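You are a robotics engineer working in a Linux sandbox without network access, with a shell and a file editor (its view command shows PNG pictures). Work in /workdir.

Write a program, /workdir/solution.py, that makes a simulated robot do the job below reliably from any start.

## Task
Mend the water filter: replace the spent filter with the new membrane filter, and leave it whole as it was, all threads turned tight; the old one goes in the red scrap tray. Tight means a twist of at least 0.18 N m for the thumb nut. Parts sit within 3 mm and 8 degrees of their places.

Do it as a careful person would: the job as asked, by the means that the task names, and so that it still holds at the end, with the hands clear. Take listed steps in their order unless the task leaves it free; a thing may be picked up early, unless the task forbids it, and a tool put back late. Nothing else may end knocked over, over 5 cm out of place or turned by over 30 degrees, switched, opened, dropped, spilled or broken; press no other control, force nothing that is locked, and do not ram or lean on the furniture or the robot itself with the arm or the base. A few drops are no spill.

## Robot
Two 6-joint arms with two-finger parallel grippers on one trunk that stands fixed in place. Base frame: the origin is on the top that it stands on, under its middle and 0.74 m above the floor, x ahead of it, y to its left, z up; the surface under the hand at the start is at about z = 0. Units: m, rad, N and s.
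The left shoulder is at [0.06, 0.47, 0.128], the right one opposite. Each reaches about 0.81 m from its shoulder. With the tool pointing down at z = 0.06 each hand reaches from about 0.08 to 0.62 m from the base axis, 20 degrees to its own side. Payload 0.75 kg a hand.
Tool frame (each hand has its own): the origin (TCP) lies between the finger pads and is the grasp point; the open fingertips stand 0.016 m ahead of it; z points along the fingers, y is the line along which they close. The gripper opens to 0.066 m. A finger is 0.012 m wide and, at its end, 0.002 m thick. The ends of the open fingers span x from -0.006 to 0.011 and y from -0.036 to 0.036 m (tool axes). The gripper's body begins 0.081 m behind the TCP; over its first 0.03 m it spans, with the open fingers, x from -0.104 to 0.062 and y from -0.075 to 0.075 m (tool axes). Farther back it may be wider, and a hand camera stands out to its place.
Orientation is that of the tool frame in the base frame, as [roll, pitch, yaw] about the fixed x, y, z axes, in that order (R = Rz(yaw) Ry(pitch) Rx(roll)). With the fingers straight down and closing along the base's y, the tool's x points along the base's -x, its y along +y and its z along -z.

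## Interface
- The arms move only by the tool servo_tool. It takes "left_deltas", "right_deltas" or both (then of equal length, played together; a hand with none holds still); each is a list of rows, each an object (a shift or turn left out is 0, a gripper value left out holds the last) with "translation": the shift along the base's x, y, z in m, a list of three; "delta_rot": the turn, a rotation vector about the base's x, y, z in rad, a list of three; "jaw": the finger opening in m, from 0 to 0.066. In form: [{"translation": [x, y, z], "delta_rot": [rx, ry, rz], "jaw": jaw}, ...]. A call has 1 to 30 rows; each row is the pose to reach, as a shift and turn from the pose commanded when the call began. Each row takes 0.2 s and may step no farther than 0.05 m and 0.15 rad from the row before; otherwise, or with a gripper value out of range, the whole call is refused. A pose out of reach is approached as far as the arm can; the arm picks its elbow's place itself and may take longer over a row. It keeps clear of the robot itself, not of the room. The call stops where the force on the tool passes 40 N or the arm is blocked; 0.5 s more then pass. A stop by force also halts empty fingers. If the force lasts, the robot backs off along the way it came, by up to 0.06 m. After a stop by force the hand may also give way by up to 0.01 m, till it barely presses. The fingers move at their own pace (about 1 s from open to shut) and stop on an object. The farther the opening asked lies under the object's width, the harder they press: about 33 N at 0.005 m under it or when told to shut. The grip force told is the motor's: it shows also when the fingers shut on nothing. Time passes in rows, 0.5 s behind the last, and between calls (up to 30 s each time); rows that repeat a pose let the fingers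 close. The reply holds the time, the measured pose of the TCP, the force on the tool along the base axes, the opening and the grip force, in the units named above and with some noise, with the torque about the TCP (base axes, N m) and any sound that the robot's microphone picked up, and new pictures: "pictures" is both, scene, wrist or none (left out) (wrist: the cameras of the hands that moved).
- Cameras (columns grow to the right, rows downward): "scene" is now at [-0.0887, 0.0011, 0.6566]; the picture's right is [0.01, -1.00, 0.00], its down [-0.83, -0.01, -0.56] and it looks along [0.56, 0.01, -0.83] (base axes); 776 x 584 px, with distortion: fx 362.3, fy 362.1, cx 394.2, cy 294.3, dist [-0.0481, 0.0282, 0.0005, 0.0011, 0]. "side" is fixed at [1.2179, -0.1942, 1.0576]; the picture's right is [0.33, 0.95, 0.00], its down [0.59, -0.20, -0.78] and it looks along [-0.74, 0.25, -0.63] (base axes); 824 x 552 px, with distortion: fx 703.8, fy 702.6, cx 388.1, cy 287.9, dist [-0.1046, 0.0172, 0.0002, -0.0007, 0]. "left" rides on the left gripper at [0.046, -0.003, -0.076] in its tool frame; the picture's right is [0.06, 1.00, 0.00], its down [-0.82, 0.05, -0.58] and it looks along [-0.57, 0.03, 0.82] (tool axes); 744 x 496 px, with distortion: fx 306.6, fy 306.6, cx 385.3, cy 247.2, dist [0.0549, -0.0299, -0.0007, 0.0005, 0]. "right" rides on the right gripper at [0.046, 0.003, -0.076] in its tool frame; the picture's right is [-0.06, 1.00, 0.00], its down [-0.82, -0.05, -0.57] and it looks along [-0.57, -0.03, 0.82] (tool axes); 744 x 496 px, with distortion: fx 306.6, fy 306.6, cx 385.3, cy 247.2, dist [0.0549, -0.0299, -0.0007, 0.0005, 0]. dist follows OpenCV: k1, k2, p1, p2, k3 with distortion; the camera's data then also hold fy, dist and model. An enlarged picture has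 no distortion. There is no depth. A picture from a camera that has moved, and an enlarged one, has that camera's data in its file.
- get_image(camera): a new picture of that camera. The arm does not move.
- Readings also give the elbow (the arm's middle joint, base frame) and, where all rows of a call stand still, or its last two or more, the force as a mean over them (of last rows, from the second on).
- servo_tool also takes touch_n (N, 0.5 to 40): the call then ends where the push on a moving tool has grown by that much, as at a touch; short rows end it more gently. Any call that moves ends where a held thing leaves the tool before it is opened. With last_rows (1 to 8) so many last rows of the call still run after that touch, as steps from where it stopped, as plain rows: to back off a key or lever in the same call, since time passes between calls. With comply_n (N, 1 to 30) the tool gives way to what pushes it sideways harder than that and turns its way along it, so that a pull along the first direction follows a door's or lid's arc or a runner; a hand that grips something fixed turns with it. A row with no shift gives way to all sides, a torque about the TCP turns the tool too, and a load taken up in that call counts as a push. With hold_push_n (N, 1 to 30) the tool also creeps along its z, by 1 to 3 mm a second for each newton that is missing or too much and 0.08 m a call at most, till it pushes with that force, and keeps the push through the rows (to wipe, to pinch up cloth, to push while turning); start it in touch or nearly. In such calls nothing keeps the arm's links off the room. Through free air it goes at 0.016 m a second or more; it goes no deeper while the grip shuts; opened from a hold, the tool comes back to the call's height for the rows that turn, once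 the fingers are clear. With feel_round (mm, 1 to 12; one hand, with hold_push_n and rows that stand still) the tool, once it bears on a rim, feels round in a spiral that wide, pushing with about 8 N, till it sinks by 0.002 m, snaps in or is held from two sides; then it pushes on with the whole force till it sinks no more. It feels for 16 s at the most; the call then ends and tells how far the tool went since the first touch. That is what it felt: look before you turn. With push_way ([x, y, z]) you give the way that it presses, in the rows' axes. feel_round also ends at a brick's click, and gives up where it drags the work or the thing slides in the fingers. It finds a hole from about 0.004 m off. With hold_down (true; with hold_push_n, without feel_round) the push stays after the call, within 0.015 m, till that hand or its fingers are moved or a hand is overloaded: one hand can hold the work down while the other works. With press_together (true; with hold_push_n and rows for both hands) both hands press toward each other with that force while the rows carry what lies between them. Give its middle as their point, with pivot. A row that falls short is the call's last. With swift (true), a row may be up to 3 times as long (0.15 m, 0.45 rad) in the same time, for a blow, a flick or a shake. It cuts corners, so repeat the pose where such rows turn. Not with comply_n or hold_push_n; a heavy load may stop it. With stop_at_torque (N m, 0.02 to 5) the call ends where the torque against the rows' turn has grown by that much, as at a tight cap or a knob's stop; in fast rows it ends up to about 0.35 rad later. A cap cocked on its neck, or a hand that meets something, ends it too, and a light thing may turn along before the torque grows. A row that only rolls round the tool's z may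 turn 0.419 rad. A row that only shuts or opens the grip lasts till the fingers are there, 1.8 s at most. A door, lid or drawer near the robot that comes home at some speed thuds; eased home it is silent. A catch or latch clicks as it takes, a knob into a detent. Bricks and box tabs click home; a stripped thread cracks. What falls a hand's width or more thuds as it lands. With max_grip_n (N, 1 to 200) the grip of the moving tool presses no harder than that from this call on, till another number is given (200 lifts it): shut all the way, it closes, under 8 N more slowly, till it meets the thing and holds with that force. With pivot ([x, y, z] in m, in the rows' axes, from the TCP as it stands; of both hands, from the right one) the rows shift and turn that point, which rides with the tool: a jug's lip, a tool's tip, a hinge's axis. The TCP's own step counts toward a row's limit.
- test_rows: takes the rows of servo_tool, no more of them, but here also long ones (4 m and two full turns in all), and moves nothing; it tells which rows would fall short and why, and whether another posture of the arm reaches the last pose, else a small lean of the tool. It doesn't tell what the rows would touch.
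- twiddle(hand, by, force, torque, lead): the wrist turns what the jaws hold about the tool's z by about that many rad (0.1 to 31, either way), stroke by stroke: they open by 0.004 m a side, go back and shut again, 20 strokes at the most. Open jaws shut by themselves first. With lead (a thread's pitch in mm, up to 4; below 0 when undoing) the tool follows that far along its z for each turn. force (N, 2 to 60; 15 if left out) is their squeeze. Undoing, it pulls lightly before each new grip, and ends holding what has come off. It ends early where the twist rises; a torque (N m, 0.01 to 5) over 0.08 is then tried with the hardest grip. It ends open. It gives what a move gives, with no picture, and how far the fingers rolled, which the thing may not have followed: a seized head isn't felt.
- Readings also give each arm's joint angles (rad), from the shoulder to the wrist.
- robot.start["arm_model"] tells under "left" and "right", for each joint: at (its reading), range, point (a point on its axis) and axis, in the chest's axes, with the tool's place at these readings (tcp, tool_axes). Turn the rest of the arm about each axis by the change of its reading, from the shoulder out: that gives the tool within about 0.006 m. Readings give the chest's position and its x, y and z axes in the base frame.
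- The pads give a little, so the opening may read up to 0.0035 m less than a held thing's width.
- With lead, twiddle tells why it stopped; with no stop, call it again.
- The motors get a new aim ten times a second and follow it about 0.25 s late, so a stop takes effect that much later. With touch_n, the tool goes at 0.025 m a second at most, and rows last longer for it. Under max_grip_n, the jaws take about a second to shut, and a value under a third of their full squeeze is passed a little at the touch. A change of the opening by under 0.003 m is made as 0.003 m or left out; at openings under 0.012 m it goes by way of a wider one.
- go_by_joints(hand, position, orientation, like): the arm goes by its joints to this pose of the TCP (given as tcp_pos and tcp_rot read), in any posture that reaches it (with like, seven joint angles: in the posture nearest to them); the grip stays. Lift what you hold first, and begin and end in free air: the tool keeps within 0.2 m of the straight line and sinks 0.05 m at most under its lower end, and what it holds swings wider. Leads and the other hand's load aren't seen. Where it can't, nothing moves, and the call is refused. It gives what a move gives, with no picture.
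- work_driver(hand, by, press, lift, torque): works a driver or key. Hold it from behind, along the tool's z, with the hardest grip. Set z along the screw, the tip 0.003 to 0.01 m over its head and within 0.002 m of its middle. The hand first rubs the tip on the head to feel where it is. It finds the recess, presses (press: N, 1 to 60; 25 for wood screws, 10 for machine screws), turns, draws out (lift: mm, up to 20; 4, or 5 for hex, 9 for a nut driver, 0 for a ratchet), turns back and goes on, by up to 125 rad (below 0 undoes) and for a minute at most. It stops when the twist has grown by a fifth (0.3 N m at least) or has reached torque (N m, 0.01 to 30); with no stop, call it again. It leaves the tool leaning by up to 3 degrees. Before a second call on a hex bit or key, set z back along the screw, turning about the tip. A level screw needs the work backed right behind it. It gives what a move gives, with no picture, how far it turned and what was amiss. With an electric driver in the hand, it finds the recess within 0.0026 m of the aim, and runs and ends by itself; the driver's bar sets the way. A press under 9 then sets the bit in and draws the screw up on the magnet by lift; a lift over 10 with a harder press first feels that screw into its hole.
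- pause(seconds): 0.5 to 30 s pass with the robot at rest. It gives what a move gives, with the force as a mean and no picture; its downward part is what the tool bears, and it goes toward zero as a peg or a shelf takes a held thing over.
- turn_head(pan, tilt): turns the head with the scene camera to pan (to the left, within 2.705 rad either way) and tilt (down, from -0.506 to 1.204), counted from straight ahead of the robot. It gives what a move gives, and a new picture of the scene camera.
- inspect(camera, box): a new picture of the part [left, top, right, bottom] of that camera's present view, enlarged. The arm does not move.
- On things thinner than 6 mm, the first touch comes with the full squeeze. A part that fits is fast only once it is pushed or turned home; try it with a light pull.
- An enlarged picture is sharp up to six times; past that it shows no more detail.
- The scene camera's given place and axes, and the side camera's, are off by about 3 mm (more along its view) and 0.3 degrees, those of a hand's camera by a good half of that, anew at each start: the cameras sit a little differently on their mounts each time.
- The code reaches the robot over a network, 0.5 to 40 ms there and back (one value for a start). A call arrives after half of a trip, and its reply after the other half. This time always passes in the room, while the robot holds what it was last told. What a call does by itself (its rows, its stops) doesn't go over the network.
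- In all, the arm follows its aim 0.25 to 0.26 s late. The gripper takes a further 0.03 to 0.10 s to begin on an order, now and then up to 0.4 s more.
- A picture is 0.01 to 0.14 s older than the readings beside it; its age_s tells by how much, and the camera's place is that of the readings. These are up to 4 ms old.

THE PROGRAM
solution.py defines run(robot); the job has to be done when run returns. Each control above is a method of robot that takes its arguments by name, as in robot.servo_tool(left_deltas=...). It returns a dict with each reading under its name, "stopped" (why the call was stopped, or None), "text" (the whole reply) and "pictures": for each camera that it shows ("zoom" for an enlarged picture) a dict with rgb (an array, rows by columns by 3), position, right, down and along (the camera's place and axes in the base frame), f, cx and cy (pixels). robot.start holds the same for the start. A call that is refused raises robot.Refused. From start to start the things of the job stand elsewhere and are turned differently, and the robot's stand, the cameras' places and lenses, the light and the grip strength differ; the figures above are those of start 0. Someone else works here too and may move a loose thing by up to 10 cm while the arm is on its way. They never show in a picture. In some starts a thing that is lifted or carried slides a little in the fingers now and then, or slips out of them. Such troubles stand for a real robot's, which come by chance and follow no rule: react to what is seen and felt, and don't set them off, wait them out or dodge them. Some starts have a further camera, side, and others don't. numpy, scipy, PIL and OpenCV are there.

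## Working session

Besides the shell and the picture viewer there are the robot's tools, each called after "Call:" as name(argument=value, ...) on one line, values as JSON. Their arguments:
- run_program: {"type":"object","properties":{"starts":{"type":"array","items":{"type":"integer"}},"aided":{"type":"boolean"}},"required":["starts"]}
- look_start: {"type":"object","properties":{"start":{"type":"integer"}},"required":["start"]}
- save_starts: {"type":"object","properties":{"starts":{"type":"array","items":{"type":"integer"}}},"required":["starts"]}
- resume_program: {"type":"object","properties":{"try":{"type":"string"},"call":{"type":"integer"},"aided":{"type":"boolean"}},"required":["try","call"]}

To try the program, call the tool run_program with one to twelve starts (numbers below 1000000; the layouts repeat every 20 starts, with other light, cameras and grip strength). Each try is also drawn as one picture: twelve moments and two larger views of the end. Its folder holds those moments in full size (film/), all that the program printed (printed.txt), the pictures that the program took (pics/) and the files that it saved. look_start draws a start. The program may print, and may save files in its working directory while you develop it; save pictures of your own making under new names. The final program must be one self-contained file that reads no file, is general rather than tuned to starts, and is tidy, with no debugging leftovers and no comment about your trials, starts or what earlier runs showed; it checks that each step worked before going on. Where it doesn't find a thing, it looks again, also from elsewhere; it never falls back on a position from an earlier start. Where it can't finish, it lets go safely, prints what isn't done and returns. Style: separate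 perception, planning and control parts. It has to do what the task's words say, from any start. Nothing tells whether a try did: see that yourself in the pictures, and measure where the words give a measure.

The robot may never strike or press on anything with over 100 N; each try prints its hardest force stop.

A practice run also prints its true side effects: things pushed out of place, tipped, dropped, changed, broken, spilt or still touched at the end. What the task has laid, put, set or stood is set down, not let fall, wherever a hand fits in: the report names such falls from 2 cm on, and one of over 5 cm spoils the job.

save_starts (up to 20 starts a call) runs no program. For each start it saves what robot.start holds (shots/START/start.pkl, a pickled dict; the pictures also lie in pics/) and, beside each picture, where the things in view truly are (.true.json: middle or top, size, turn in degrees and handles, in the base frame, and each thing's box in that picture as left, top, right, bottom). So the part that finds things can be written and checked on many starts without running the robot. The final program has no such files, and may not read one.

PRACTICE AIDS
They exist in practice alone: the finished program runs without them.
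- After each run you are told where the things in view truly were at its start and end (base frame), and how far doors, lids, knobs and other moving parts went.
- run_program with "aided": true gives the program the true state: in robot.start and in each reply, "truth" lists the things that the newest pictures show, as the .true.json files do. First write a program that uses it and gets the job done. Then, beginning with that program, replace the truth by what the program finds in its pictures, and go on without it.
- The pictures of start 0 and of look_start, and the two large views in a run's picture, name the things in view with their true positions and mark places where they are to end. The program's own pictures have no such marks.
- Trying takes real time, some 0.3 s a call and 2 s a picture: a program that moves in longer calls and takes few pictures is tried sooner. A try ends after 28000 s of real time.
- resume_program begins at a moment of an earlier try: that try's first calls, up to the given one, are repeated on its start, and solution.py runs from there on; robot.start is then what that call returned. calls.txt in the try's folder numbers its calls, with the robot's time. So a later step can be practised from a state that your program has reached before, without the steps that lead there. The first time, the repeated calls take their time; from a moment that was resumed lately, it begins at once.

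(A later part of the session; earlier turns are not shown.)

```bash
cd /workdir && cat src/h_job.py src/i_run.py src/z_dev.py
```

```text
# ======================================================================================
# The job. Each step can be begun again from wherever a trouble has left it
# ======================================================================================

# Forces in newtons, twists in newton metres
UNDO_PULL, THREAD_PUSH = 3.0, 2.5
LINK_PUSH = (3, 6, 9, 12, 16, 20)
BEARING_TWIST, TIGHT_TWIST, AMPLE_TWIST = 0.12, 0.18, 0.30
ATTEMPTS = 5


class Job:
    def __init__(self, robot):
        self.robot = robot
        self.scene = Scene()
        self.hands = {side: Hand(robot, side, self.scene) for side in SIDES}
        self.bar_room = []

    def steps(self):
        return [("look the kit over", self.prepare, ()),
                ("pull the right pipe link off", self.pull_link, ("right",)),
                ("pull the left pipe link off", self.pull_link, ("left",)),
                ("unscrew the left thumb nut", self.unscrew_nut, ("left",)),
                ("unscrew the right thumb nut", self.unscrew_nut, ("right",)),
                ("lift the clamp bar off", self.lift_bar, ()),
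                ("put the spent filter in the scrap tray", self.scrap_filter, ()),
                ("put the new filter in", self.fit_filter, ()),
                ("put the clamp bar back", self.fit_bar, ()),
                ("put the right thumb nut on", self.fit_nut, ("right",)),
                ("screw the right thumb nut tight", self.screw_nut, ("right",)),
                ("put the left thumb nut on", self.fit_nut, ("left",)),
                ("screw the left thumb nut tight", self.screw_nut, ("left",)),
                ("push the left pipe link on", self.fit_link, ("left",)),
                ("push the right pipe link on", self.fit_link, ("right",)),
                ("clear the hands", self.clear_hands, ())]

    def perform(self, text, step, arguments):
        """Does a step, with a fresh look at everything after each trouble. Tells whether it worked."""
        for attempt in range(ATTEMPTS):
            try:
                if attempt:
                    self.recover()
                step(*arguments)
                return True
            except Trouble as trouble:
                print(f"While trying to {text}: {trouble}.")
        return False

    # ---- Keeping track of things ----

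    def overview(self):
        return View(self.robot.get_image(camera="scene")["pictures"]["scene"])

    def screens(self):
        return [Body("hand", gripper_solids() + finger_solids(hand.arm.width), hand.arm.pose)
                for hand in self.hands.values()]

    def prepare(self):
        scene = self.scene
        if not scene.survey(self.overview()):
            for hand in self.hands.values():
                hand.arm.move(hand.home, TRAVEL_SPEED)
            if not scene.survey(self.overview()):
                raise Trouble("the rack is not seen")
        for hand in self.hands.values():
            hand.calibrate()
            hand.arm.anchor()
            hand.rest()
            hand.look()
        for part in (scene.tray, scene.fresh):
            part.place = scene.board.place
            self.search(part)
        planner = self.hands["right"].planner
        grip = planner.grip(scene.bar, [scene.bar.place], np.pi / 2)
        self.bar_room = [scene.bar.stand_in(planner.parking(scene.bar, grip))]

    def recover(self):
        scene = self.scene
        for hand in self.hands.values():
            hand.back_off()
        self.clear_hands()
        if not scene.survey(self.overview()):
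            raise Trouble("the rack is not seen")
        for part in scene.parts:
            if part.state == LOST:
                self.search(part)

    def views(self, point):
        """One picture after another of the place round a point: from the head, then from the hands."""
        view = self.overview()
        self.scene.register(view)
        yield view
        for hand in sorted(self.hands.values(), key=lambda hand: -hand.arm.sign * point[1]):
            for heading in (0, -hand.arm.sign * np.pi / 2, hand.arm.sign * np.pi / 2):
                try:
                    self.use(hand.side).look_at(np.r_[point[:2], max(point[2], 0.12)], [heading])
                except Trouble:
                    continue
                yield hand.view

    def search(self, part):
        """Finds a part that has gone from its place."""
        scene, last = self.scene, part.centre
        for view in self.views(last):
            if any(scene.find(view, part, last, reach, self.screens()) for reach in (0.15, 0.45)):
                if part is scene.fresh:
                    scene.label_votes[:] = 0
                    scene.read_label(view, self.screens())
                return
        raise Trouble(f"the {part.name} is nowhere to be seen")

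    # ---- Handling parts ----

    def use(self, side):
        """The hand of this side, with the other one out of its way."""
        self.hands["left" if side == "right" else "right"].rest()
        return self.hands[side]

    def clear_hands(self):
        for hand in self.hands.values():
            hand.rest()

    def fetch(self, hand, part, heading, *places):
        """Has the hand take a part and lift it clear, with a grip that also serves at these places."""
        if hand.held is not part:
            if part.tilt > 20 * DEG:
                raise Trouble(f"the {part.name} lies on its side")
            hand.surround(part, hand.planner.grip(part, [part.place, *places], heading))
            hand.close_on(part)
            hand.draw_out()

    def park(self, hand):
        scene, part = self.scene, hand.held
        if part.round:
            hand.hold = hand.hold @ upright(ORIGIN, heading_of(hand.arm.pose) - yaw_of(hand.where()))
        taken = [scene.spent.stand_in(scene.tray.place)] + self.bar_room * (part is not scene.bar)
        place = hand.planner.parking(part, inverse(hand.hold), taken)
        hand.set_down(lambda: place)

    def install(self, hand, part, place, heading, forces, *guides):
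        """Takes a part to its seat, place(), which the guides help to find, and sees that it sits there."""
        self.fetch(hand, part, heading, place())
        hand.feel_in(place, *guides)
        hand.push_home(place(), forces)
        hand.open(FITTED)
        part.place = upright((*part.place[:2, 3], place()[2, 3]), yaw_of(part.place))
        hand.retreat()
        hand.look(part)
        hand.confirm(part)

    # ---- The thumb nuts ----

    def on_stud(self, side, height):
        height = np.clip(height, NUT_Z, THREAD_Z)
        return upright((*self.scene.studs[side].place[:2, 3], height), yaw_of(self.scene.nuts[side].place))

    def over_stud(self, side, height):
        """The tool's pose on the stud's axis, with the pads at a nut that is this high; the roll stays."""
        place = (*self.scene.studs[side].place[:2, 3], height + self.scene.nuts[side].grasp.height)
        return pose(place, pointing_down(heading_of(self.hands[side].arm.pose))) @ pose(-EZ * PAD[2])

    def reach_nut(self, side):
        hand, nut = self.hands[side], self.scene.nuts[side]
        hand.surround(nut, pose(EZ * nut.grasp.height, pointing_down(-yaw_of(nut.place))) @ pose(-EZ * PAD[2]))

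    def regrip_nut(self, side, winding):
        """Turns the open fingers round the nut to where a stroke begins, centres them and shuts them."""
        hand, nut = self.hands[side], self.scene.nuts[side]
        goal = lambda: self.over_stud(side, max(nut.place[2, 3], NUT_Z))
        hand.arm.settle(goal(), EZ * PAD[2], tolerance(3.0, 2.0, 3.0, 20))
        hand.arm.wind(winding)
        hand.steer(goal, EZ * PAD[2], tolerance(1.0, 1.5, 1.5, 20), nut)
        hand.close_on(nut)

    def unscrew_nut(self, side):
        hand, nut = self.use(side), self.scene.nuts[side]
        if nut.state == FITTED:
            self.reach_nut(side)
            for _ in range(16):
                self.regrip_nut(side, ROLL_RANGE)
                before = hand.height()
                hand.arm.wind(-ROLL_RANGE, UNDO_PULL * EZ)
                if hand.press(before + 0.007, [5]):
                    break
                hand.open(FITTED)
                nut.place = self.on_stud(side, before + THREAD_LEAD * ROLL_RANGE / np.pi)
            else:
                raise Trouble(f"the {nut.name} does not come off")
            hand.arm.move(self.over_stud(side, STUD_TOP + 0.025))
            hand.look()
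        if hand.held:
            self.park(hand)

    def fit_nut(self, side):
        hand, nut = self.use(side), self.scene.nuts[side]
        if nut.state != FITTED:
            self.install(hand, nut, lambda: self.on_stud(side, THREAD_Z), 0.0, TOUCH)

    def run_down(self, hand):
        """Turns the held nut clockwise, bit by bit, till the wrist's range ends or the nut bears on
        something. Tells whether it does."""
        arm = hand.arm
        push = THREAD_PUSH if hand.height() > THREAD_Z - THREAD_LEAD else 1.0
        for winding in np.linspace(-ROLL_RANGE, ROLL_RANGE, 6)[1:]:
            arm.wind(winding, -push * EZ, dwell=1)
            hand.check()
            if arm.twist() > BEARING_TWIST:
                return True
        return False

    def tighten(self, hand):
        """Twists the held nut harder and harder till the twist is ample or grows no more. Tells the twist."""
        arm, twists = hand.arm, []
        for winding in arm.winding + np.arange(1, 13) * 0.03:
            arm.wind(winding, dwell=2)
            hand.check()
            twists.append(arm.twist())
            if twists[-1] > 0.45:
                return twists[-1]
        return float(np.median(twists[-3:]))

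    def screw_nut(self, side):
        hand, nut = self.use(side), self.scene.nuts[side]
        self.reach_nut(side)
        bears = False
        for _ in range(16):
            self.regrip_nut(side, -ROLL_RANGE)
            before = hand.height()
            twist = self.tighten(hand) if bears else 0.0
            bears = twist > BEARING_TWIST or self.run_down(hand)
            turns = (hand.arm.winding + ROLL_RANGE) / (2 * np.pi)
            hand.open(FITTED)
            nut.place = self.on_stud(side, before - THREAD_LEAD * turns)
            if twist > TIGHT_TWIST:
                break
        else:
            raise Trouble(f"the {nut.name} does not get tight")
        hand.retreat()
        hand.look(nut)
        hand.confirm(nut)
        if nut.place[2, 3] > NUT_Z + 0.002:
            raise Trouble(f"the {nut.name} is jammed above the bar")
        print(f"The {nut.name} is tight: {twist:.2f} N m.")

    # ---- The links, the bar and the filters ----

    def pull_link(self, side):
        hand, link = self.use(side), self.scene.links[side]
        if link.state != LOOSE:
            self.fetch(hand, link, -hand.arm.sign * np.pi / 2)
            self.park(hand)

    def lift_bar(self):
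        hand, bar = self.use("right"), self.scene.bar
        if bar.state != LOOSE:
            self.fetch(hand, bar, np.pi / 2)
            self.park(hand)

    def scrap_filter(self):
        hand, spent, tray = self.use("left"), self.scene.spent, self.scene.tray
        if spent.state != LOOSE or not self.scene.in_tray(spent):
            self.fetch(hand, spent, -np.pi / 3)
            yaw = yaw_of(hand.where())
            hand.set_down(lambda: upright(tray.place[:3, 3] + EZ * TRAY_FLOOR, yaw), tray)
            hand.confirm(spent)

    def study_label(self, hand):
        """Looks at an edge of the new filter's label from close by, so that it can face as the others do."""
        fresh = self.scene.fresh
        for edges in ((1, -1), (-1, 1)):
            headings = yaw_of(fresh.place) + np.array(edges) * LABEL_HALF_ANGLE
            hand.look_at(apply(fresh.place, EZ * FILTER_HEIGHT), headings, fresh)
            hand.confirm(fresh)
            if self.scene.read_label(hand.view, [hand.fingers]) < 3 * DEG:
                break

    def fit_filter(self):
        hand, fresh = self.use("right"), self.scene.fresh
        if fresh.state == LOOSE:
            self.study_label(hand)
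        self.install(hand, fresh, lambda: self.scene.seat_of(fresh), 0.0, NUDGE)

    def fit_bar(self):
        studs = self.scene.studs
        place = lambda: across(studs["left"].place[:3, 3], studs["right"].place[:3, 3], BAR_Z)
        self.install(self.use("right"), self.scene.bar, place, np.pi / 2, NUDGE)

    def fit_link(self, side):
        hand, filters = self.use(side), self.scene.in_slots()
        pair = filters[:2] if side == "left" else filters[2:]
        place = lambda: across(*(apply(part.place, EZ * FILTER_HEIGHT) for part in pair), LINK_Z)
        self.install(hand, self.scene.links[side], place, -hand.arm.sign * np.pi / 2, LINK_PUSH, *pair)

    def give_up(self):
        """Puts down what the hands hold, and draws them back."""
        for hand in self.hands.values():
            for action in (hand.back_off, lambda: hand.held and self.park(hand), hand.rest):
                try:
                    action()
                except Trouble as trouble:
                    print(f"While letting go: {trouble}.")


def run(robot):
    job = Job(robot)
    steps = job.steps()
    for number, step in enumerate(steps):
        if not job.perform(*step):
            job.give_up()
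            print("Not done: " + "; ".join(text for text, _, _ in steps[number:]) + ".")
            return
    print("The water filter is mended.")

import pickle, time, os, glob, traceback
def fmt(v,k=1e3): return '['+' '.join('%.1f'%(x*k) for x in np.ravel(v))+']'
def fpose(e): return fmt(e[:3])+fmt(e[3:],1/DEG)
class Rec:
    def __init__(s, robot):
        s._r=robot; s.start=robot.start; s.Refused=robot.Refused; s.n=0; s.tag=''; s.t0=time.time(); s.clock=robot.start['clock']; s.truth=None
        s._keep('start',{},robot.start)
    def _keep(s,name,kw,r):
        q={k:v for k,v in r.items() if k!='pictures'}
        q['pictures']={c:{k:(v if k!='rgb' else cv2.imencode('.png',v)[1]) for k,v in p.items()} for c,p in (r.get('pictures') or {}).items()}
        with open('log.pkl','ab') as f: pickle.dump((s.n,s.tag,name,kw,q),f)
        s.last=r; s.clock=r.get('clock',s.clock)
        if r.get('pictures'): s.truth=r.get('truth')
    def __getattr__(s,name):
        def call(**kw):
            r=getattr(s._r,name)(**kw); s.n+=1
            s._keep(name,kw,r)
            if r.get('stopped') or r.get('heard'): T('     !!',name,r.get('stopped'),r.get('heard'))
            return r
        return call
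REC=None; JOB=None
def T(*a):
    with open('trace.txt','a') as f: print('#%d t%.0f'%(REC.n,REC.clock),*a,file=f)
import builtins
def print(*a,**k):
    builtins.print(*a,**k)
    if not k and REC: T('PRINT',*a)
def state(job):
    S=job.scene
    d=dict(colours=[p.material for p in S.filters],board=S.board.place,rack=S.rack.place,parts={p.name:(p.place,p.state) for p in S.parts},
           scene={k:v for k,v in vars(S).items() if isinstance(v,(float,int,np.ndarray))},room=[b.place for b in job.bar_room],
           job={k:v for k,v in vars(job).items() if isinstance(v,(float,int,np.ndarray,set))})
    for side,h in job.hands.items():
        plain=lambda o:{k:v for k,v in vars(o).items() if isinstance(v,(float,bool,np.ndarray))}
        d[side]=dict(hand=plain(h),held=h.held and h.held.name,arm=plain(h.arm),chain=plain(h.arm.chain),lag=plain(h.arm.lag))
    return d
def restore(job,d):
    S=job.scene; S.stock(d['colours']); S.board.place=d['board']; S.rack.place=d['rack']; vars(S).update(d['scene']); vars(job).update(d.get('job',{}))
    for p in S.parts: p.place,p.state=d['parts'][p.name]
    job.bar_room=[S.bar.stand_in(p) for p in d['room']]
    for side,h in job.hands.items():
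        e=d[side]; h.hold=None; vars(h).update(e['hand']); h.held=([p for p in S.parts if p.name==e['held']]+[None])[0]
        vars(h.arm).update(e['arm']); vars(h.arm.chain).update(e['chain']); vars(h.arm.lag).update(e['lag'])
TRUE={'spent filter':'spent filter','new filter':'new membrane filter','clamp bar':'clamp bar','scrap tray':'red scrap tray','white filter':'sediment filter','blue filter':'carbon filter','green filter':'polishing filter'}
def vs_truth(part):
    name=TRUE.get(part.name) or part.name.split(' ',1)[1]
    tr=[t for t in REC.truth or [] if t['name']==name]; rk=[t for t in REC.truth or [] if t['name']=='blue kit board']
    if not tr or not rk: return part.name+':-'
    c=part.centre-np.r_[JOB.scene.board.place[:2,3]-rk[0]['centre'][:2],0]
    t=min(tr,key=lambda t:norm(np.array(t['centre'])-c))
    return '%s err%s z%.1f tilt %.1f/%s'%(part.name,fmt(c-t['centre']),part.place[2,3]*1e3,part.tilt/DEG,t['tilt'])+('' if part.round and 'filter' not in name else ' yaw %.1f/%.0f'%(yaw_of(part.place)/DEG,t['yaw']+90))
def hook(cls,name,after):
    f=getattr(cls,name)
    def g(s,*a,**k):
        arm=s.arm if hasattr(s,'arm') else s
        pre=arm.pose if hasattr(arm,'pose') else None
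        if name=='locate':
            with open('looks.pkl','ab') as fh: pickle.dump((REC.n,s.side,[p.name for p in (a[1] if len(a)>1 else ())],state(JOB)),fh)
        r=f(s,*a,**k); after(s,a,k,r,pre); return r
    setattr(cls,name,g)
def a_locate(h,a,k,r,pre):
    S=h.scene; parts=list(a[1] if len(a)>1 else ())+[h.held]*(h.held is not None)
    T(h.side[0],'look',r,'%.2f/%d'%agreement(h.outlines,[b for b in S.bodies() if b is not h.held]),'corr',fpose(difference(h.arm.pose,pre)),'|',*['%s %.2f/%d;'%(vs_truth(p),*agreement(h.outlines,[p])) for p in parts],
      *(['hold',fpose(difference(h.hold,h.hold0))] if h.held and getattr(h,'hold0',None) is not None else []))
def rel(arm): return fmt(arm.pose[:3,3]-JOB.scene.rack.place[:3,3])
def install():
    hook(Hand,'locate',a_locate)
    hook(Arm,'move',lambda s,a,k,r,p:T(s.side[0],'move',rel(s),'miss',fpose(difference(a[0],s.pose))))
    hook(Arm,'settle',lambda s,a,k,r,p:T(s.side[0],'settle',fpose(difference(a[0]@pose(a[1]),p@pose(a[1]))),'->',fpose(difference(a[0]@pose(a[1]),s.pose@pose(a[1])))))
    hook(Arm,'push',lambda s,a,k,r,p:T(s.side[0],'push',a[0][2],'moved',fpose(difference(s.pose,p)),rel(s),'F',s.force,'w',s.width))
    hook(Arm,'grip',lambda s,a,k,r,p:T(s.side[0],'grip',a,'moved',fpose(difference(s.pose,p)),'w',s.width))
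    hook(Arm,'wind',lambda s,a,k,r,p:T(s.side[0],'wind %.2f'%a[0],'lag %.1f'%((a[0]-s.winding)*1e3),'Tz',s.torque[2],'twist %.3f'%s.twist(),'moved',fmt((s.pose-p)[:3,3]),rel(s),'w',s.width))
    hook(Groping,'missed',lambda s,a,k,r,p:T('   MISSED',fpose(a[0])))
    hook(Scene,'find',lambda s,a,k,r,p:T('   find',r,a[3],a[1].state,vs_truth(a[1])))
    hook(Scene,'read_label',lambda s,a,k,r,p:T('   label +-%.0f'%(r/DEG),vs_truth(s.fresh)))
    hook(Job,'recover',lambda s,a,k,r,p:T('   recovered'))
    hook(Hand,'go',lambda s,a,k,r,p:T(s.side[0],'go',rel(s.arm),'miss',fpose(difference(a[0],s.arm.pose)),'q',s.arm.joints.round(2),'lean %.0f'%(angle_between(-s.arm.pose[:3,2],EZ)/DEG)))
    hook(Hand,'close_on',lambda s,a,k,r,p:setattr(s,'hold0',s.hold))
def dev_run(robot,until=99):
    global REC,JOB
    REC=Rec(robot); install(); first=0
    number=int(os.getcwd().split('start')[-1].split('_')[0]); os.makedirs('/workdir/ck',exist_ok=True)
    if robot.start['clock']>0.5:
        cks=[pickle.load(open(f,'rb')) for f in glob.glob(f'/workdir/ck/{number}_*.ck')]
        key=lambda c:abs(c['clock']-robot.start['clock'])+1e3*norm(np.array(c['at'])-np.r_[robot.start['left_tcp_pos'],robot.start['right_tcp_pos']])
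        ck=min(cks,key=key); print('resume',ck['step'],ck['n'],key(ck))
        REC.start=pickle.load(open(f'/workdir/ck/{number}.start','rb')); JOB=Job(REC); restore(JOB,ck['state']); first=ck['step']; REC.n=ck['n']
    else:
        pickle.dump(dict(robot.start),open(f'/workdir/ck/{number}.start','wb')); JOB=Job(REC)
    for k,(text,step,args) in list(enumerate(JOB.steps()))[first:until]:
        T('=====',k,text)
        try: ok=JOB.perform(text,step,args)
        except Exception as e:
            T(traceback.format_exc()); print('CRASH',k,text,repr(e)); break
        if not ok: print('FAILED',k,text); JOB.give_up(); break
        if k in (2,4,5,6,8,12,15): REC.get_image(camera='scene')
        r=REC.pause(seconds=0.5)
        pickle.dump(dict(step=k+1,n=REC.n,clock=r['clock'],at=np.r_[r['left_tcp_pos'],r['right_tcp_pos']],state=state(JOB)),open(f'/workdir/ck/{number}_{os.path.basename(os.getcwd())[:3]}_{k+1}.ck','wb'))
        T('checkpoint',k+1)
    print('calls',REC.n,'clock',REC.clock,'real %.0f'%(time.time()-REC.t0))
```

```bash
cd /workdir && for s in 20 26; do echo "#### $s"; awk '/===== 8 /,/===== 9 /' runs/009_start$s/trace.txt | cut -c1-230 | head -60; done
```

```text
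#### 20
#326 t450 ===== 8 put the clamp bar back
#327 t457 r go [-120.7 -29.4 71.5] miss [-0.2 0.3 0.2][-0.2 0.0 -0.3] q [ 1.29  0.38  1.59 -0.04  1.06 -0.35] lean 5
#328 t457 r look True 0.94/819 corr [0.5 0.1 -0.2][0.0 0.0 -0.1] | clamp bar err[-0.5 0.1 -0.5] z9.0 tilt 0.0/0 yaw 0.2/0 1.00/391;
#329 t458 r move [-122.5 -29.0 39.7] miss [-0.3 0.5 -1.4][-0.0 -0.0 -0.0]
#330 t458 r look True 0.95/796 corr [0.1 -0.1 -0.2][-0.1 0.0 0.0] | clamp bar err[-0.4 0.1 -0.5] z9.0 tilt 0.0/0 yaw 0.2/0 0.98/437;
#330 t458 r settle [-0.3 0.6 -1.2][0.0 -0.0 -0.0] -> [-0.3 0.6 -1.2][0.0 -0.0 -0.0]
#331 t460 r move [-123.4 -28.7 27.7] miss [-0.2 0.2 -1.0][-0.0 0.1 0.1]
#331 t460 r settle [-0.2 0.2 -1.0][-0.0 0.1 0.1] -> [-0.2 0.2 -1.0][-0.0 0.1 0.1]
#333 t462 r grip (0,) moved [0.4 0.6 0.2][0.1 -0.1 0.1] w 0.0375
#334 t464 r move [-123.6 -29.1 80.8] miss [0.5 0.9 -0.2][-0.1 -0.0 -0.1]
#335 t464 r look True 0.83/324 corr [-0.1 -0.0 0.3][0.0 0.0 0.0] | clamp bar err[-0.5 0.1 -0.3] z62.1 tilt 0.3/0 yaw 0.3/0 0.98/426; hold [0.0 0.0 0.1][-0.3 -0.0 0.0]
#336 t468 r go [1.2 1.7 217.0] miss [-1.3 0.4 3.0][0.3 -0.1 0.3] q [ 1.08  0.68  0.59 -0.04  1.77 -0.52] lean 5
#337 t468 r look True 0.99/265 corr [-0.2 0.1 -0.3][0.0 0.0 -0.0] | clamp bar err[-0.2 0.5 0.4] z197.8 tilt 0.3/0 yaw -0.3/0 0.97/423; hold [0.1 -0.1 0.1][-0.0 -0.0 -0.0]
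#338 t470 r move [-0.2 1.0 200.9] miss [-0.2 0.5 -1.9][0.1 0.2 0.0]
#339 t470 r look True 0.95/268 corr [0.0 0.0 0.1][0.0 0.0 -0.0] | clamp bar err[-0.3 0.8 -0.3] z182.1 tilt 0.3/0 yaw -0.1/0 0.95/412; hold [0.1 -0.1 -0.1][0.1 0.0 -0.1]
#344 t475 r settle [-0.2 0.6 -2.1][0.1 0.3 0.0] -> [0.1 1.8 -0.6][0.2 -0.2 0.1]
#345 t476 r push -3.0 moved [0.4 0.6 -4.3][-0.3 0.1 -0.0] [0.1 0.5 195.1] F [0.2 0.2 5.6] w 0.0375
#346 t477 r push -3.0 moved [-0.0 -0.0 -0.0][0.0 -0.1 -0.0] [0.1 0.4 195.1] F [-4.7 -8.6  1.4] w 0.0375
#347 t478 r push -4.5 moved [-0.0 -0.0 -0.0][-0.1 0.0 0.0] [0.1 0.4 195.1] F [ 7.  14.3 22. ] w 0.0375
#347 t478    MISSED [0.1 -1.9 28.1][-0.7 0.2 -0.1]
#348 t479 r move [-0.5 1.1 203.4] miss [0.2 0.5 -4.5][-0.9 0.4 0.1]
#349 t479 r look True 0.97/265 corr [0.0 -0.1 -0.1][-0.0 -0.0 -0.0] | clamp bar err[0.4 1.1 0.1] z184.5 tilt 1.2/1 yaw -0.2/0 0.94/409; hold [0.1 -0.1 -0.2][0.2 -0.2 -0.0]
#351 t481 r settle [-0.1 0.2 -4.5][-1.1 0.6 0.1] -> [-0.1 0.2 0.8][-0.3 0.3 0.1]
#352 t482 r push -3.0 moved [0.4 0.8 -8.9][-0.9 0.5 -0.2] [0.1 2.1 189.0] F [ -9.6 -16.5  -7.1] w 0.0375
#353 t483 r move [-0.1 2.5 181.4] miss [0.2 -0.6 -1.4][-0.1 0.1 0.0]
#354 t484 r move [-0.2 2.5 181.5] miss [0.3 -0.5 -9.1][-1.0 0.5 0.1]
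#355 t485 r push -3.0 moved [0.1 0.1 -0.0][-0.2 -0.1 -0.0] [-0.2 2.6 181.4] F [-10.3 -19.7  -0.9] w 0.0375
#356 t486 r push -5.0 moved [0.0 0.2 0.0][-0.0 0.0 0.0] [-0.1 2.8 181.4] F [-4.  -6.  11.6] w 0.0375
#357 t487 r push -8.0 moved [-0.0 -0.0 -0.0][-0.1 -0.0 0.0] [-0.1 2.7 181.4] F [ -6.8 -11.8  11.9] w 0.0375
#358 t489 r push -3.0 moved [0.0 0.1 -0.0][-0.0 -0.1 -0.0] [-0.1 2.8 181.4] F [ -8.8 -16.5  -0.4] w 0.0375
#359 t490 r push -5.0 moved [-0.0 -0.0 -0.0][-0.1 -0.0 0.0] [-0.1 2.8 181.4] F [-4.3 -9.2  9. ] w 0.0375
#360 t491 r push -8.0 moved [-0.1 0.1 -0.1][-0.1 -0.2 0.0] [-0.2 2.9 181.3] F [ 3.7  7.  23.3] w 0.0375
#361 t491 r look True 0.96/328 corr [0.1 -0.2 0.2][0.1 0.0 -0.1] | clamp bar err[-0.2 0.7 0.4] z162.8 tilt 5.4/5 yaw -0.5/-1 0.97/406; hold [-0.4 -0.1 -0.2][0.3 -5.1 0.1]
#362 t492 r move [1.5 2.5 198.2] miss [-0.7 -0.3 0.9][0.0 0.0 0.1]
#363 t494 r move [2.5 3.1 216.6] miss [-1.7 -0.9 0.1][0.1 0.1 0.1]
#364 t496 r move [2.1 3.8 233.5] miss [-1.3 -1.6 0.8][-0.0 -0.0 -0.2]
#365 t496 r look True 1.00/253 corr [-0.1 -0.2 -0.3][-0.1 0.0 -0.1] | clamp bar err[-0.1 1.0 0.0] z214.5 tilt 6.2/6 yaw -0.5/-1 0.95/434; hold [-0.3 -0.1 -0.2][0.3 -6.0 0.2]
#365 t496 PRINT While trying to put the clamp bar back: the clamp bar does not go home.
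#367 t497 r grip (0,) moved [-0.1 -0.3 4.9][0.4 -0.3 -0.0] w 0.0375
#368 t503 r go [-79.8 -359.1 301.9] miss [-0.0 -0.5 -1.9][-0.2 0.4 0.1] q [ 0.58 -0.47  1.77 -0.07  1.81  0.54] lean 0
#369 t503    recovered
#369 t503 PRINT While trying to put the clamp bar back: the right hand has no free way to [ 0.318 -0.006  0.219].
#371 t506 r grip (0,) moved [-0.4 0.4 -0.0][-0.2 0.0 0.1] w 0.0375
#372 t506    recovered
#372 t506 PRINT While trying to put the clamp bar back: the right hand has no free way to [ 0.318 -0.006  0.219].
#374 t510 r grip (0,) moved [0.2 -0.1 1.0][0.1 -0.2 0.0] w 0.0375
#375 t510    recovered
#375 t510 PRINT While trying to put the clamp bar back: the right hand has no free way to [ 0.318 -0.006  0.219].
#377 t513 r grip (0,) moved [-0.2 0.2 0.6][-0.0 0.0 0.0] w 0.0375
#378 t513    recovered
#378 t513 PRINT While trying to put the clamp bar back: the right hand has no free way to [ 0.318 -0.006  0.219].
#378 t513 PRINT FAILED 8 put the clamp bar back
#380 t517 r grip (0,) moved [-0.4 -0.0 1.0][0.1 -0.1 0.0] w 0.0375
#382 t525 r go [-120.4 -25.8 70.7] miss [0.9 -0.9 1.6][0.1 -0.0 -0.0] q [ 1.3   0.45  1.46 -0.07  1.21 -0.32] lean 1
#383 t525 r look True 0.82/311 corr [-0.0 0.0 0.1][0.0 -0.0 -0.1] | clamp bar err[0.0 -0.1 -0.1] z52.4 tilt 0.3/0 yaw -0.0/0 0.97/452; hold [-0.5 -0.0 -0.1][-0.0 -6.0 0.2]
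#384 t527 r move [-121.5 -25.0 29.5] miss [-0.1 -0.6 1.9][-0.0 0.1 0.3]
#385 t527 r look True 0.92/249 corr [-0.1 -0.0 -0.5][-0.0 0.0 -0.1] | clamp bar err[0.0 -0.4 -0.0] z10.4 tilt 0.3/0 yaw -0.3/0 0.98/450; hold [-0.5 0.1 0.0][-0.4 -6.0 0.2]
#387 t529 r settle [0.0 -0.6 2.6][-0.1 -0.3 0.3] -> [-0.7 -1.1 -1.3][-0.3 -0.0 0.2]
#388 t530 r push -3.0 moved [-0.5 -0.8 -4.8][-0.5 0.4 0.1] [-121.9 -25.5 28.1] F [-2.7 -9.3  0. ] w 0.0375
#389 t531 r push -3.0 moved [-0.1 0.1 -0.9][-0.1 0.0 -0.1] [-122.0 -25.4 27.3] F [ -3.1 -11.    4.5] w 0.0375
#### 26
#315 t440 ===== 8 put the clamp bar back
#316 t447 r go [-119.2 -29.2 72.8] miss [-1.3 -0.5 -1.1][-0.0 -0.1 -0.1] q [ 1.25  0.38  1.58 -0.01  1.12 -0.36] lean 5
#317 t447 r look True 0.88/777 corr [0.4 -0.2 -0.2][0.0 0.0 -0.0] | clamp bar err[-0.6 0.2 -0.5] z9.0 tilt 0.0/0 yaw -0.3/0 1.00/386;
#318 t449 r move [-122.0 -28.9 39.8] miss [-0.3 -0.6 -1.5][-0.1 0.0 -0.2]
#319 t449 r look True 0.91/762 corr [0.3 -0.1 -0.1][-0.0 -0.0 0.0] | clamp bar err[-0.6 0.1 -0.5] z9.0 tilt 0.0/0 yaw -0.3/0 0.95/417;
#319 t449 r settle [-0.6 -0.7 -1.4][-0.1 0.0 -0.2] -> [-0.6 -0.7 -1.4][-0.1 0.0 -0.2]
#320 t450 r move [-122.8 -29.6 26.6] miss [-0.3 0.0 0.1][-0.1 -0.0 -0.2]
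#320 t450 r settle [-0.3 -0.0 0.1][-0.1 -0.0 -0.2] -> [-0.3 -0.0 0.1][-0.1 -0.0 -0.2]
#322 t452 r grip (0,) moved [-0.2 0.0 -0.4][-0.0 0.0 0.0] w 0.0375
#323 t454 r move [-123.0 -30.1 76.0] miss [0.0 0.5 3.0][0.6 -0.2 0.1]
#324 t454 r look True 0.77/315 corr [-0.1 -0.0 0.1][-0.0 -0.0 -0.0] | clamp bar err[0.3 0.5 0.1] z58.6 tilt 0.8/1 yaw -0.4/0 0.98/423; hold [-0.1 0.1 0.3][-0.5 -0.1 0.0]
#325 t458 r go [-0.8 1.4 214.4] miss [0.8 0.3 4.1][0.6 -0.1 -0.2] q [ 1.05  0.71  0.53 -0.01  1.85 -0.53] lean 4
#326 t458 r look True 0.99/262 corr [-0.3 0.0 -0.2][0.0 0.1 -0.1] | clamp bar err[-0.0 0.2 0.3] z196.8 tilt 0.6/1 yaw -0.2/0 0.90/389; hold [-0.1 0.0 0.3][-0.3 -0.1 -0.1]
#327 t460 r move [-1.2 1.2 194.6] miss [0.9 -0.2 2.9][0.6 -0.3 -0.0]
#328 t460 r look True 0.93/276 corr [0.1 0.0 0.3][0.0 -0.0 -0.0] | clamp bar err[-0.1 0.1 0.1] z177.5 tilt 0.7/1 yaw -0.4/0 0.88/381; hold [-0.1 0.0 0.1][-0.1 -0.0 -0.1]
#332 t464 r settle [1.0 0.1 2.5][0.7 -0.1 0.0] -> [-0.3 0.4 0.1][0.3 0.4 0.1]
#333 t465 r push -3.0 moved [-0.0 0.4 -3.8][-0.3 0.2 -0.0] [-0.1 1.2 193.4] F [ 1.6  3.3 12.6] w 0.0375
#334 t466 r push -3.0 moved [0.5 0.7 -9.4][-0.9 0.5 0.1] [0.4 2.0 184.0] F [-3.8 -7.6 -2.6] w 0.0375
#335 t467 r move [-0.7 0.9 179.6] miss [1.0 0.7 -4.5][-0.3 0.1 0.2]
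#336 t468 r move [-0.8 0.7 179.8] miss [1.1 0.8 -9.2][-0.5 0.2 0.1]
#337 t469 r push -3.0 moved [0.1 0.2 -0.0][0.0 -0.0 0.0] [-0.7 0.9 179.8] F [ -9.4 -16.9   0.7] w 0.0375
#338 t470 r push -5.0 moved [-0.1 -0.1 0.0][-0.0 -0.1 -0.0] [-0.7 0.8 179.8] F [-4.8 -8.2  8.9] w 0.0375
#339 t471 r push -8.0 moved [-0.0 -0.0 0.1][-0.0 -0.0 0.0] [-0.7 0.8 179.9] F [-3.  -4.9 17.7] w 0.0375
#340 t472 r push -3.0 moved [0.1 0.1 -0.1][0.0 -0.0 0.0] [-0.6 0.9 179.8] F [ -8.7 -16.5   0.5] w 0.0375
#341 t473 r push -5.0 moved [0.0 -0.0 -0.0][-0.1 0.1 0.0] [-0.6 0.9 179.8] F [ -8.  -13.8   6.3] w 0.0375
#342 t474 r push -8.0 moved [-0.0 0.0 0.1][-0.2 0.1 0.0] [-0.7 1.0 179.8] F [-10.1 -17.2   9.5] w 0.0375
#343 t474 r look True 0.94/312 corr [0.1 -0.0 -0.3][0.0 0.0 -0.0] | clamp bar err[0.5 -0.0 0.2] z162.7 tilt 5.2/5 yaw -0.6/-1 0.92/391; hold [-0.5 0.1 -0.3][-0.2 -5.0 0.0]
#344 t476 r move [0.6 1.4 193.8] miss [-0.1 -0.6 3.4][0.3 -0.2 0.1]
#345 t478 r move [1.3 1.3 211.0] miss [-0.8 -0.6 3.8][0.5 -0.2 0.2]
#346 t480 r move [1.1 2.2 231.2] miss [-0.6 -1.4 1.2][-0.1 -0.0 0.2]
#347 t480 r look True 0.99/243 corr [-0.6 -0.1 -0.3][-0.0 0.1 -0.1] | clamp bar err[0.5 0.3 0.5] z214.0 tilt 5.7/6 yaw -0.9/-1 0.93/428; hold [-0.5 0.1 -0.2][-0.2 -5.4 -0.0]
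#347 t480 PRINT While trying to put the clamp bar back: the clamp bar does not go home.
#349 t481 r grip (0,) moved [-0.2 -0.3 -7.2][-0.7 0.4 0.0] w 0.0375
#350 t486 r go [-79.8 -365.8 300.8] miss [1.0 0.2 -0.8][0.2 -0.0 -0.1] q [ 0.52 -0.46  1.77 -0.04  1.85  0.49] lean 0
#351 t486    recovered
#351 t486 PRINT While trying to put the clamp bar back: the right hand has no free way to [ 0.318 -0.002  0.218].
#353 t490 r grip (0,) moved [-0.1 -0.6 -0.2][-0.0 0.0 -0.3] w 0.0375
#354 t490    recovered
#354 t490 PRINT While trying to put the clamp bar back: the right hand has no free way to [ 0.318 -0.001  0.218].
#356 t493 r grip (0,) moved [-0.0 0.1 0.4][0.0 -0.0 0.0] w 0.0375
#357 t493    recovered
#357 t493 PRINT While trying to put the clamp bar back: the right hand has no free way to [ 0.318 -0.001  0.218].
#358 t496 r grip (0,) moved [-0.1 0.0 0.2][0.1 -0.1 -0.0] w 0.0375
#359 t496    recovered
#359 t496 PRINT While trying to put the clamp bar back: the right hand has no free way to [ 0.318 -0.001  0.218].
#359 t496 PRINT FAILED 8 put the clamp bar back
#360 t498 r grip (0,) moved [-0.0 -0.0 0.2][0.0 -0.0 0.0] w 0.0375
#362 t507 r go [-119.7 -25.9 68.6] miss [0.8 -0.8 2.2][0.4 -0.2 0.1] q [ 1.27  0.45  1.47 -0.05  1.25 -0.33] lean 1
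#363 t507 r look True 0.77/304 corr [0.8 -0.1 -0.1][0.1 -0.0 -0.0] | clamp bar err[-0.1 -1.2 0.1] z51.5 tilt 0.6/0 yaw -0.3/0 0.98/448; hold [-0.6 0.1 -0.0][-0.6 -5.4 0.1]
#364 t509 r move [-121.0 -25.3 28.9] miss [0.0 -0.2 1.0][0.0 -0.0 0.1]
#365 t509 r look True 0.85/240 corr [0.2 -0.0 -0.5][-0.0 0.0 -0.0] | clamp bar err[0.0 -0.7 -0.9] z11.5 tilt 0.4/0 yaw -0.3/0 0.98/447; hold [-0.6 0.2 -0.0][-0.9 -5.4 0.1]
#365 t509 r settle [-0.0 -0.2 1.5][0.1 -0.4 0.2] -> [-0.0 -0.2 1.5][0.1 -0.4 0.2]
#366 t510 r push -3.0 moved [-0.3 -0.6 -3.1][-0.3 0.2 -0.1] [-121.6 -25.9 25.4] F [-1.2 -3.   5.7] w 0.0375
#367 t511 r push -3.0 moved [-0.0 0.0 0.0][0.0 0.2 -0.0] [-121.7 -25.9 25.4] F [-1.9 -4.3 10.4] w 0.0375
#368 t512 r push -4.5 moved [-0.0 0.0 0.0][-0.0 0.0 0.0] [-121.7 -25.9 25.4] F [-2.1 -5.8 12.3] w 0.0375
#370 t514 r grip (0.0531,) moved [0.2 0.2 0.0][0.0 -0.0 0.0] w 0.0535
#371 t516 r move [-120.9 -23.9 73.4] miss [-0.7 -1.8 -3.0][-0.5 0.1 0.1]
#372 t516 r look True 0.89/797 corr [0.4 -0.1 0.6][0.0 -0.0 0.0] | clamp bar err[0.2 -0.5 -0.5] z9.0 tilt 0.0/0 yaw -0.3/0 1.00/397;
#373 t522 r go [-82.3 -364.7 301.9] miss [1.9 -0.5 -1.9][-0.1 0.1 -0.1] q [ 0.52 -0.46  1.77 -0.04  1.85  0.49] lean 0
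#373 t522 PRINT calls 373 clock 522.0 real 2538
```

```bash
cd /workdir && cat relook.py && cat mock.py && cat dev.py | head -60
```

```text
"""relook.py RUN N [N...]: redo the logged looks with the present code and draw them"""
import sys,os,pickle,glob
import numpy as np
from PIL import Image
np.set_printoptions(precision=2,suppress=True,linewidth=200)
src=''.join(open(f'/workdir/src/{f}.py').read() for f in 'a_geom b_kit c_vision d_scene e_arm f_plan g_hand h_job z_dev'.split())
exec(compile(src,'src','exec'))
D={}; exec(open('/workdir/dev.py').read(),D); loadlog,pic,tile=D['loadlog'],D['pic'],D['tile']
D.update({k:v for k,v in globals().items() if k in('Outline','cast','apply','inverse')}); draw=D['draw']
class Fake:
    Refused=Exception
    def __init__(s,L):
        s.start=dict(L[0][4]); s.start['pictures']={c:pic(L[0][4],c) for c in L[0][4]['pictures']}
def looks(run):
    out={}
    with open(sorted(glob.glob(f'/workdir/runs/{run}*/looks.pkl'))[0],'rb') as f:
        while True:
            try: l=pickle.load(f); out[l[0]]=l
            except EOFError: return out
def setup(run):
    L=loadlog(run); number=run.split('start')[1].split('_')[0]
    F=Fake(L)
    if 'arm_model' not in F.start or F.start['clock']>0.5: F.start=pickle.load(open(f'/workdir/ck/{number}.start','rb'))
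    return {l[0]:l for l in L},looks(run),F
def prepare(ctx,n):
    L,K,F=ctx; _,side,names,st=K[n]; job=Job(F); restore(job,st); h=job.hands[side]
    return job,h,View(pic(L[n][4])),[p for p in job.scene.parts if p.name in names]
if __name__=='__main__':
    ctx=setup(sys.argv[1]); ims=[]
    for n in map(int,sys.argv[2:]):
        job,h,view,parts=prepare(ctx,n); pre=h.arm.pose
        ok=h.locate(view,parts); print(n,ok,fpose(difference(h.arm.pose,pre)),[(b.name,)+agreement(h.outlines,[b]) for b in job.scene.bodies() if agreement(h.outlines,[b])[1]])
        ims.append(draw(view,job.scene.bodies()+[h.fingers],scale=1))
    tile(ims,min(2,len(ims)),'/workdir/v/relook.png')
"""A kinematic stand-in robot: catches crashes and planning failures before a real run. No hand pictures."""
import pickle, sys, os, json, numpy as np, shutil
from scipy.spatial.transform import Rotation as Rot
G={'__name__':'sol'}; exec(compile(open('/workdir/solution.py').read(),'solution.py','exec'),G); globals().update({k:v for k,v in G.items() if not k.startswith('__')})
class Mock:
    class Refused(Exception): pass
    def __init__(s,start):
        s.start=pickle.load(open(f'/workdir/shots/{start}/start.pkl','rb'))
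        s.K={h:Chain(s.start['arm_model'][h],pose(s.start['chest position']),g) for h,g in SIDES.items()}
        s.q={h:s.K[h].zero.copy() for h in s.K}; s.aim={h:s.q[h].copy() for h in s.K}; s.w={h:.066 for h in s.K}; s.t=0; s.M={}; s.nutz={h:NUT_Z for h in s.K}; s.on={h:True for h in s.K}; s.pics=0
        for h in s.K: s.M[h]=inverse(s.fk(h,s.q[h]))@View(s.start['pictures'][h]).told
    def fk(s,h,q): return s.K[h].forward(q)[0]
    def reply(s,**k):
        r=dict(stopped=None,text='',clock=s.t,pictures={})
        for h in s.K:
            T=s.fk(h,s.q[h]); q=np.zeros(7); q[JOINTS]=s.q[h]
            r.update({h+'_tcp_pos':list(T[:3,3]),h+'_tcp_rot':list(Rot.from_matrix(T[:3,:3]).as_euler('xyz')),h+'_force':[0,0,0],h+'_torque':[0,0,0],h+'_grip_width':s.w[h],h+'_gripper_force':0.,h+'_joint angles':list(q)})
        r.update(k); return r
    def step(s,h,aim):
        s.aim[h]=aim; free=aim-Lag.SAG*s.K[h].forward(aim)[1][2,:6]; old=s.q[h]
        q=np.clip(old,free-Lag.FRICTION,free+Lag.FRICTION)
        J=G['JOB']; H=J.hands[h]; S=J.scene; stop=None
        if H.held:
            P=s.fk(h,q)@H.hold; part=H.held; near=norm((P-S.seat_of(part))[:2,3])<0.02
            lo,hi=(part.seat[2,3] if near else MAT_TOP+TRAY_FLOOR*(norm((P-S.tray.place)[:2,3])<.05)),9
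            if part in S.nuts.values() and near:
                if not s.on[h] and P[2,3]<THREAD_Z and S.fresh.state=='fitted': s.on[h]=True; s.nutz[h]=THREAD_Z
                if s.on[h]:
                    d=s.K[h].sign*(q[5]-old[5])*THREAD_LEAD/2/np.pi
                    if s.nutz[h]+d<NUT_Z-1e-9 and d<0: q[5]=old[5]+(q[5]-old[5])*(NUT_Z-s.nutz[h])/d; stop='torque'; d=NUT_Z-s.nutz[h]
                    s.nutz[h]+=d; lo=hi=s.nutz[h]
                    if lo>THREAD_Z+.0002: s.on[h]=False; hi=9; s.nutz[h]=0
            z=np.clip(P[2,3],lo,hi)
            if z!=P[2,3]:
                q=q.copy()
                if abs((s.fk(h,old)@H.hold)[2,3]-z)<3e-4: q[:5]=old[:5]; P=s.fk(h,q)@H.hold
                q[1]+=(z-P[2,3])/s.K[h].forward(q)[1][2,1]
        s.q[h]=q; return stop
    def servo_tool(s,**kw):
        stop=None
        for h in s.K:
            rows=kw.get(h+'_deltas')
            if not rows: continue
            assert len(rows)<=30
            T0=s.fk(h,s.aim[h]); P=T0
            for row in rows:
                T=nudged(T0,np.r_[row.get('translation',[0,0,0]),row.get('delta_rot',[0,0,0])])
                v=turn_vector(P[:3,:3].T@T[:3,:3]); assert norm((T-P)[:3,3])<=.05 and norm(v)<=(.419 if norm(v[:2])<.003 else .15),v
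                st=s.step(h,s.K[h].solve(T,s.aim[h])); P=T; s.t+=.2
                if 'jaw' in row:
                    s.t+=.8; s.w[h]=row['jaw']
                    if row['jaw']<.005:
                        J=G['JOB']; c=[p for p in J.scene.parts if p.grasp and p.state!='lost' and norm(apply(p.place,EZ*p.grasp.height)-apply(s.fk(h,s.q[h]),PAD))<.012]
                        s.w[h]=(J.hands[h].held or c[0]).grasp.width-.002
                if st and 'stop_at_torque' in kw: stop=st; s.aim[h]=s.q[h]; break
        s.t+=.5
        return s.reply(stopped=stop)
    def pic(s,camera):
        p=dict(s.start['pictures'][camera]); s.pics+=1
        if camera in s.K:
            T=s.fk(camera,s.q[camera])@s.M[camera]; p.update(position=T[:3,3],right=T[:3,0],down=T[:3,1],along=T[:3,2])
        return p
    def get_image(s,camera): return dict(stopped=None,text='',pictures={camera:s.pic(camera)})
    def inspect(s,camera,box): return dict(stopped=None,text='',pictures={'zoom':s.pic(camera)})
    def go_by_joints(s,hand,position,orientation,like=None):
        s.step(hand,s.K[hand].solve(pose(position,Rot.from_euler('xyz',orientation).as_matrix()),s.q[hand])); return s.reply()
    def turn_head(s,**kw): return dict(s.reply(),pictures={'scene':s.pic('scene')})
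    def pause(s,**kw): return s.reply()
def locate(h,view,parts=()):
    h.view,h.fingers=view,Body('fingers',finger_solids(h.arm.width)); h.ride(h.arm.pose); return True
Hand.locate=locate; Hand.sees=lambda h,p:True
class NoPng:
    def __getattr__(s,k): return (lambda *a:(0,None)) if k=='imencode' else getattr(cv2,k)
G['cv2']=NoPng()
for n in sys.argv[1:]:
    d='/tmp/mock_start%d'%(900000+int(n)); shutil.rmtree(d,ignore_errors=True); os.makedirs(d); os.chdir(d)
    m=Mock(int(n)); G['run'](m); G['install']=lambda:None; print(n,'pictures',m.pics,flush=True)
os.system('rm -f /workdir/ck/9000*')
import pickle, json, glob, time, sys
import numpy as np, cv2
from PIL import Image
np.set_printoptions(precision=2,suppress=True,linewidth=200)
for f in ('a_geom','b_kit','c_vision','d_scene'): exec(open(f'/workdir/src/{f}.py').read())
def loadpic(base):
    base=base.replace('.png','')
    p=json.load(open(base+'.json')); p['rgb']=np.array(Image.open(base+'.png').convert('RGB')); return p
def assembled_old(rack=(0.32,-0.005,0)):
    K=pose(rack)
    B=[Body('kit',kit_solids(),K.copy()),Body('ring',ring_solids(),K.copy())]
    for i,m in enumerate(['white','blue','brown','green']):
        B.append(Body('f%d'%i,filter_solids(m),K@pose((0,(1.5-i)*d('pitch'),d('fil_z')))))
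    B.append(Body('new',filter_solids('yellow'),K@pose((d('board_at'),d('ring_y'),d('board_z')))))
    B.append(Body('bar',bar_solids(),K@pose((0,0,d('bar_z')))))
    for s in(-1,1):
        B.append(Body('nut%d'%s,nut_solids(),K@pose((0,s*d('stud_y'),d('nut_z')))))
        B.append(Body('link%d'%s,link_solids(),K@pose((0,s*d('pitch'),d('link_z')))))
    B.append(Body('tray',tray_solids(),K@pose((d('board_at'),d('tray_at'),d('board_z')))))
    return B
def draw(view,bodies,out=None,scale=2,crop=None,alledges=False,outline=None):
    im=view.rgb.astype(np.uint8)
    x0,y0,x1,y1=crop or (0,0,*view.size)
    im=cv2.resize(im[y0:y1,x0:x1],None,fx=scale,fy=scale,interpolation=cv2.INTER_CUBIC)
    def dot(p,c,r=1):
        q=((np.array(p)-(x0,y0)+0.5)*scale-0.5)
        if np.all(np.abs(q)<1e4): cv2.circle(im,tuple(int(round(v*16)) for v in q),int(r*16),c,-1,cv2.LINE_AA,4)
    if alledges:
        for b in bodies:
            eye=apply(inverse(b.place),view.place[:3,3])
            for s in b.solids:
                P=apply(inverse(view.place)@b.place,s.edges(eye)[0][::alledges])
                P=P[P[:,2]>0.4*norm(P)]
                if not len(P): continue
                dep,_,_=cast(view,bodies,unit(P))
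                for p in view.project(P[dep>norm(P)-0.0006]): dot(p,(255,0,255),0.6)
    else:
        o=outline
        if o is None: o=Outline(view,bodies); o.search(4)
        miss,w=o.match(0.8); off=o.offsets()
        for p,n,m,ww,f in zip(o.pixels,o.normal,miss,w,off):
            dot(p+n*f,(0,255,0) if abs(m)<0.5 and ww>0.1 else (255,255,0) if abs(m)<1.2 and ww>0.1 else (255,0,255),0.9)
    if out: Image.fromarray(im).save(out)
    return im
def tile(ims,cols,out):
    h=max(i.shape[0] for i in ims);w=max(i.shape[1] for i in ims)
    W=np.zeros((h*((len(ims)+cols-1)//cols),w*cols,3),np.uint8)
    for k,i in enumerate(ims): W[h*(k//cols):h*(k//cols)+i.shape[0],w*(k%cols):w*(k%cols)+i.shape[1]]=i
    Image.fromarray(W).save(out)
exec(open('/workdir/src/e_arm.py').read())
def loadlog(run):
    out=[]
    with open(sorted(glob.glob(f'/workdir/runs/{run}*/log.pkl'))[0],'rb') as f:
        while True:
            try: out.append(pickle.load(f))
            except EOFError: return out
def pic(r,cam=None):
    p=dict(r['pictures'][cam] if cam else list(r['pictures'].values())[0]); p['rgb']=cv2.imdecode(p['rgb'],1); return p
def tool(r,h): return pose(r[h+'_tcp_pos'],Rotation.from_euler('xyz',r[h+'_tcp_rot']).as_matrix())
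def fmt(v,k=1e3): return '['+' '.join('%.1f'%(x*k) for x in np.ravel(v))+']'
```

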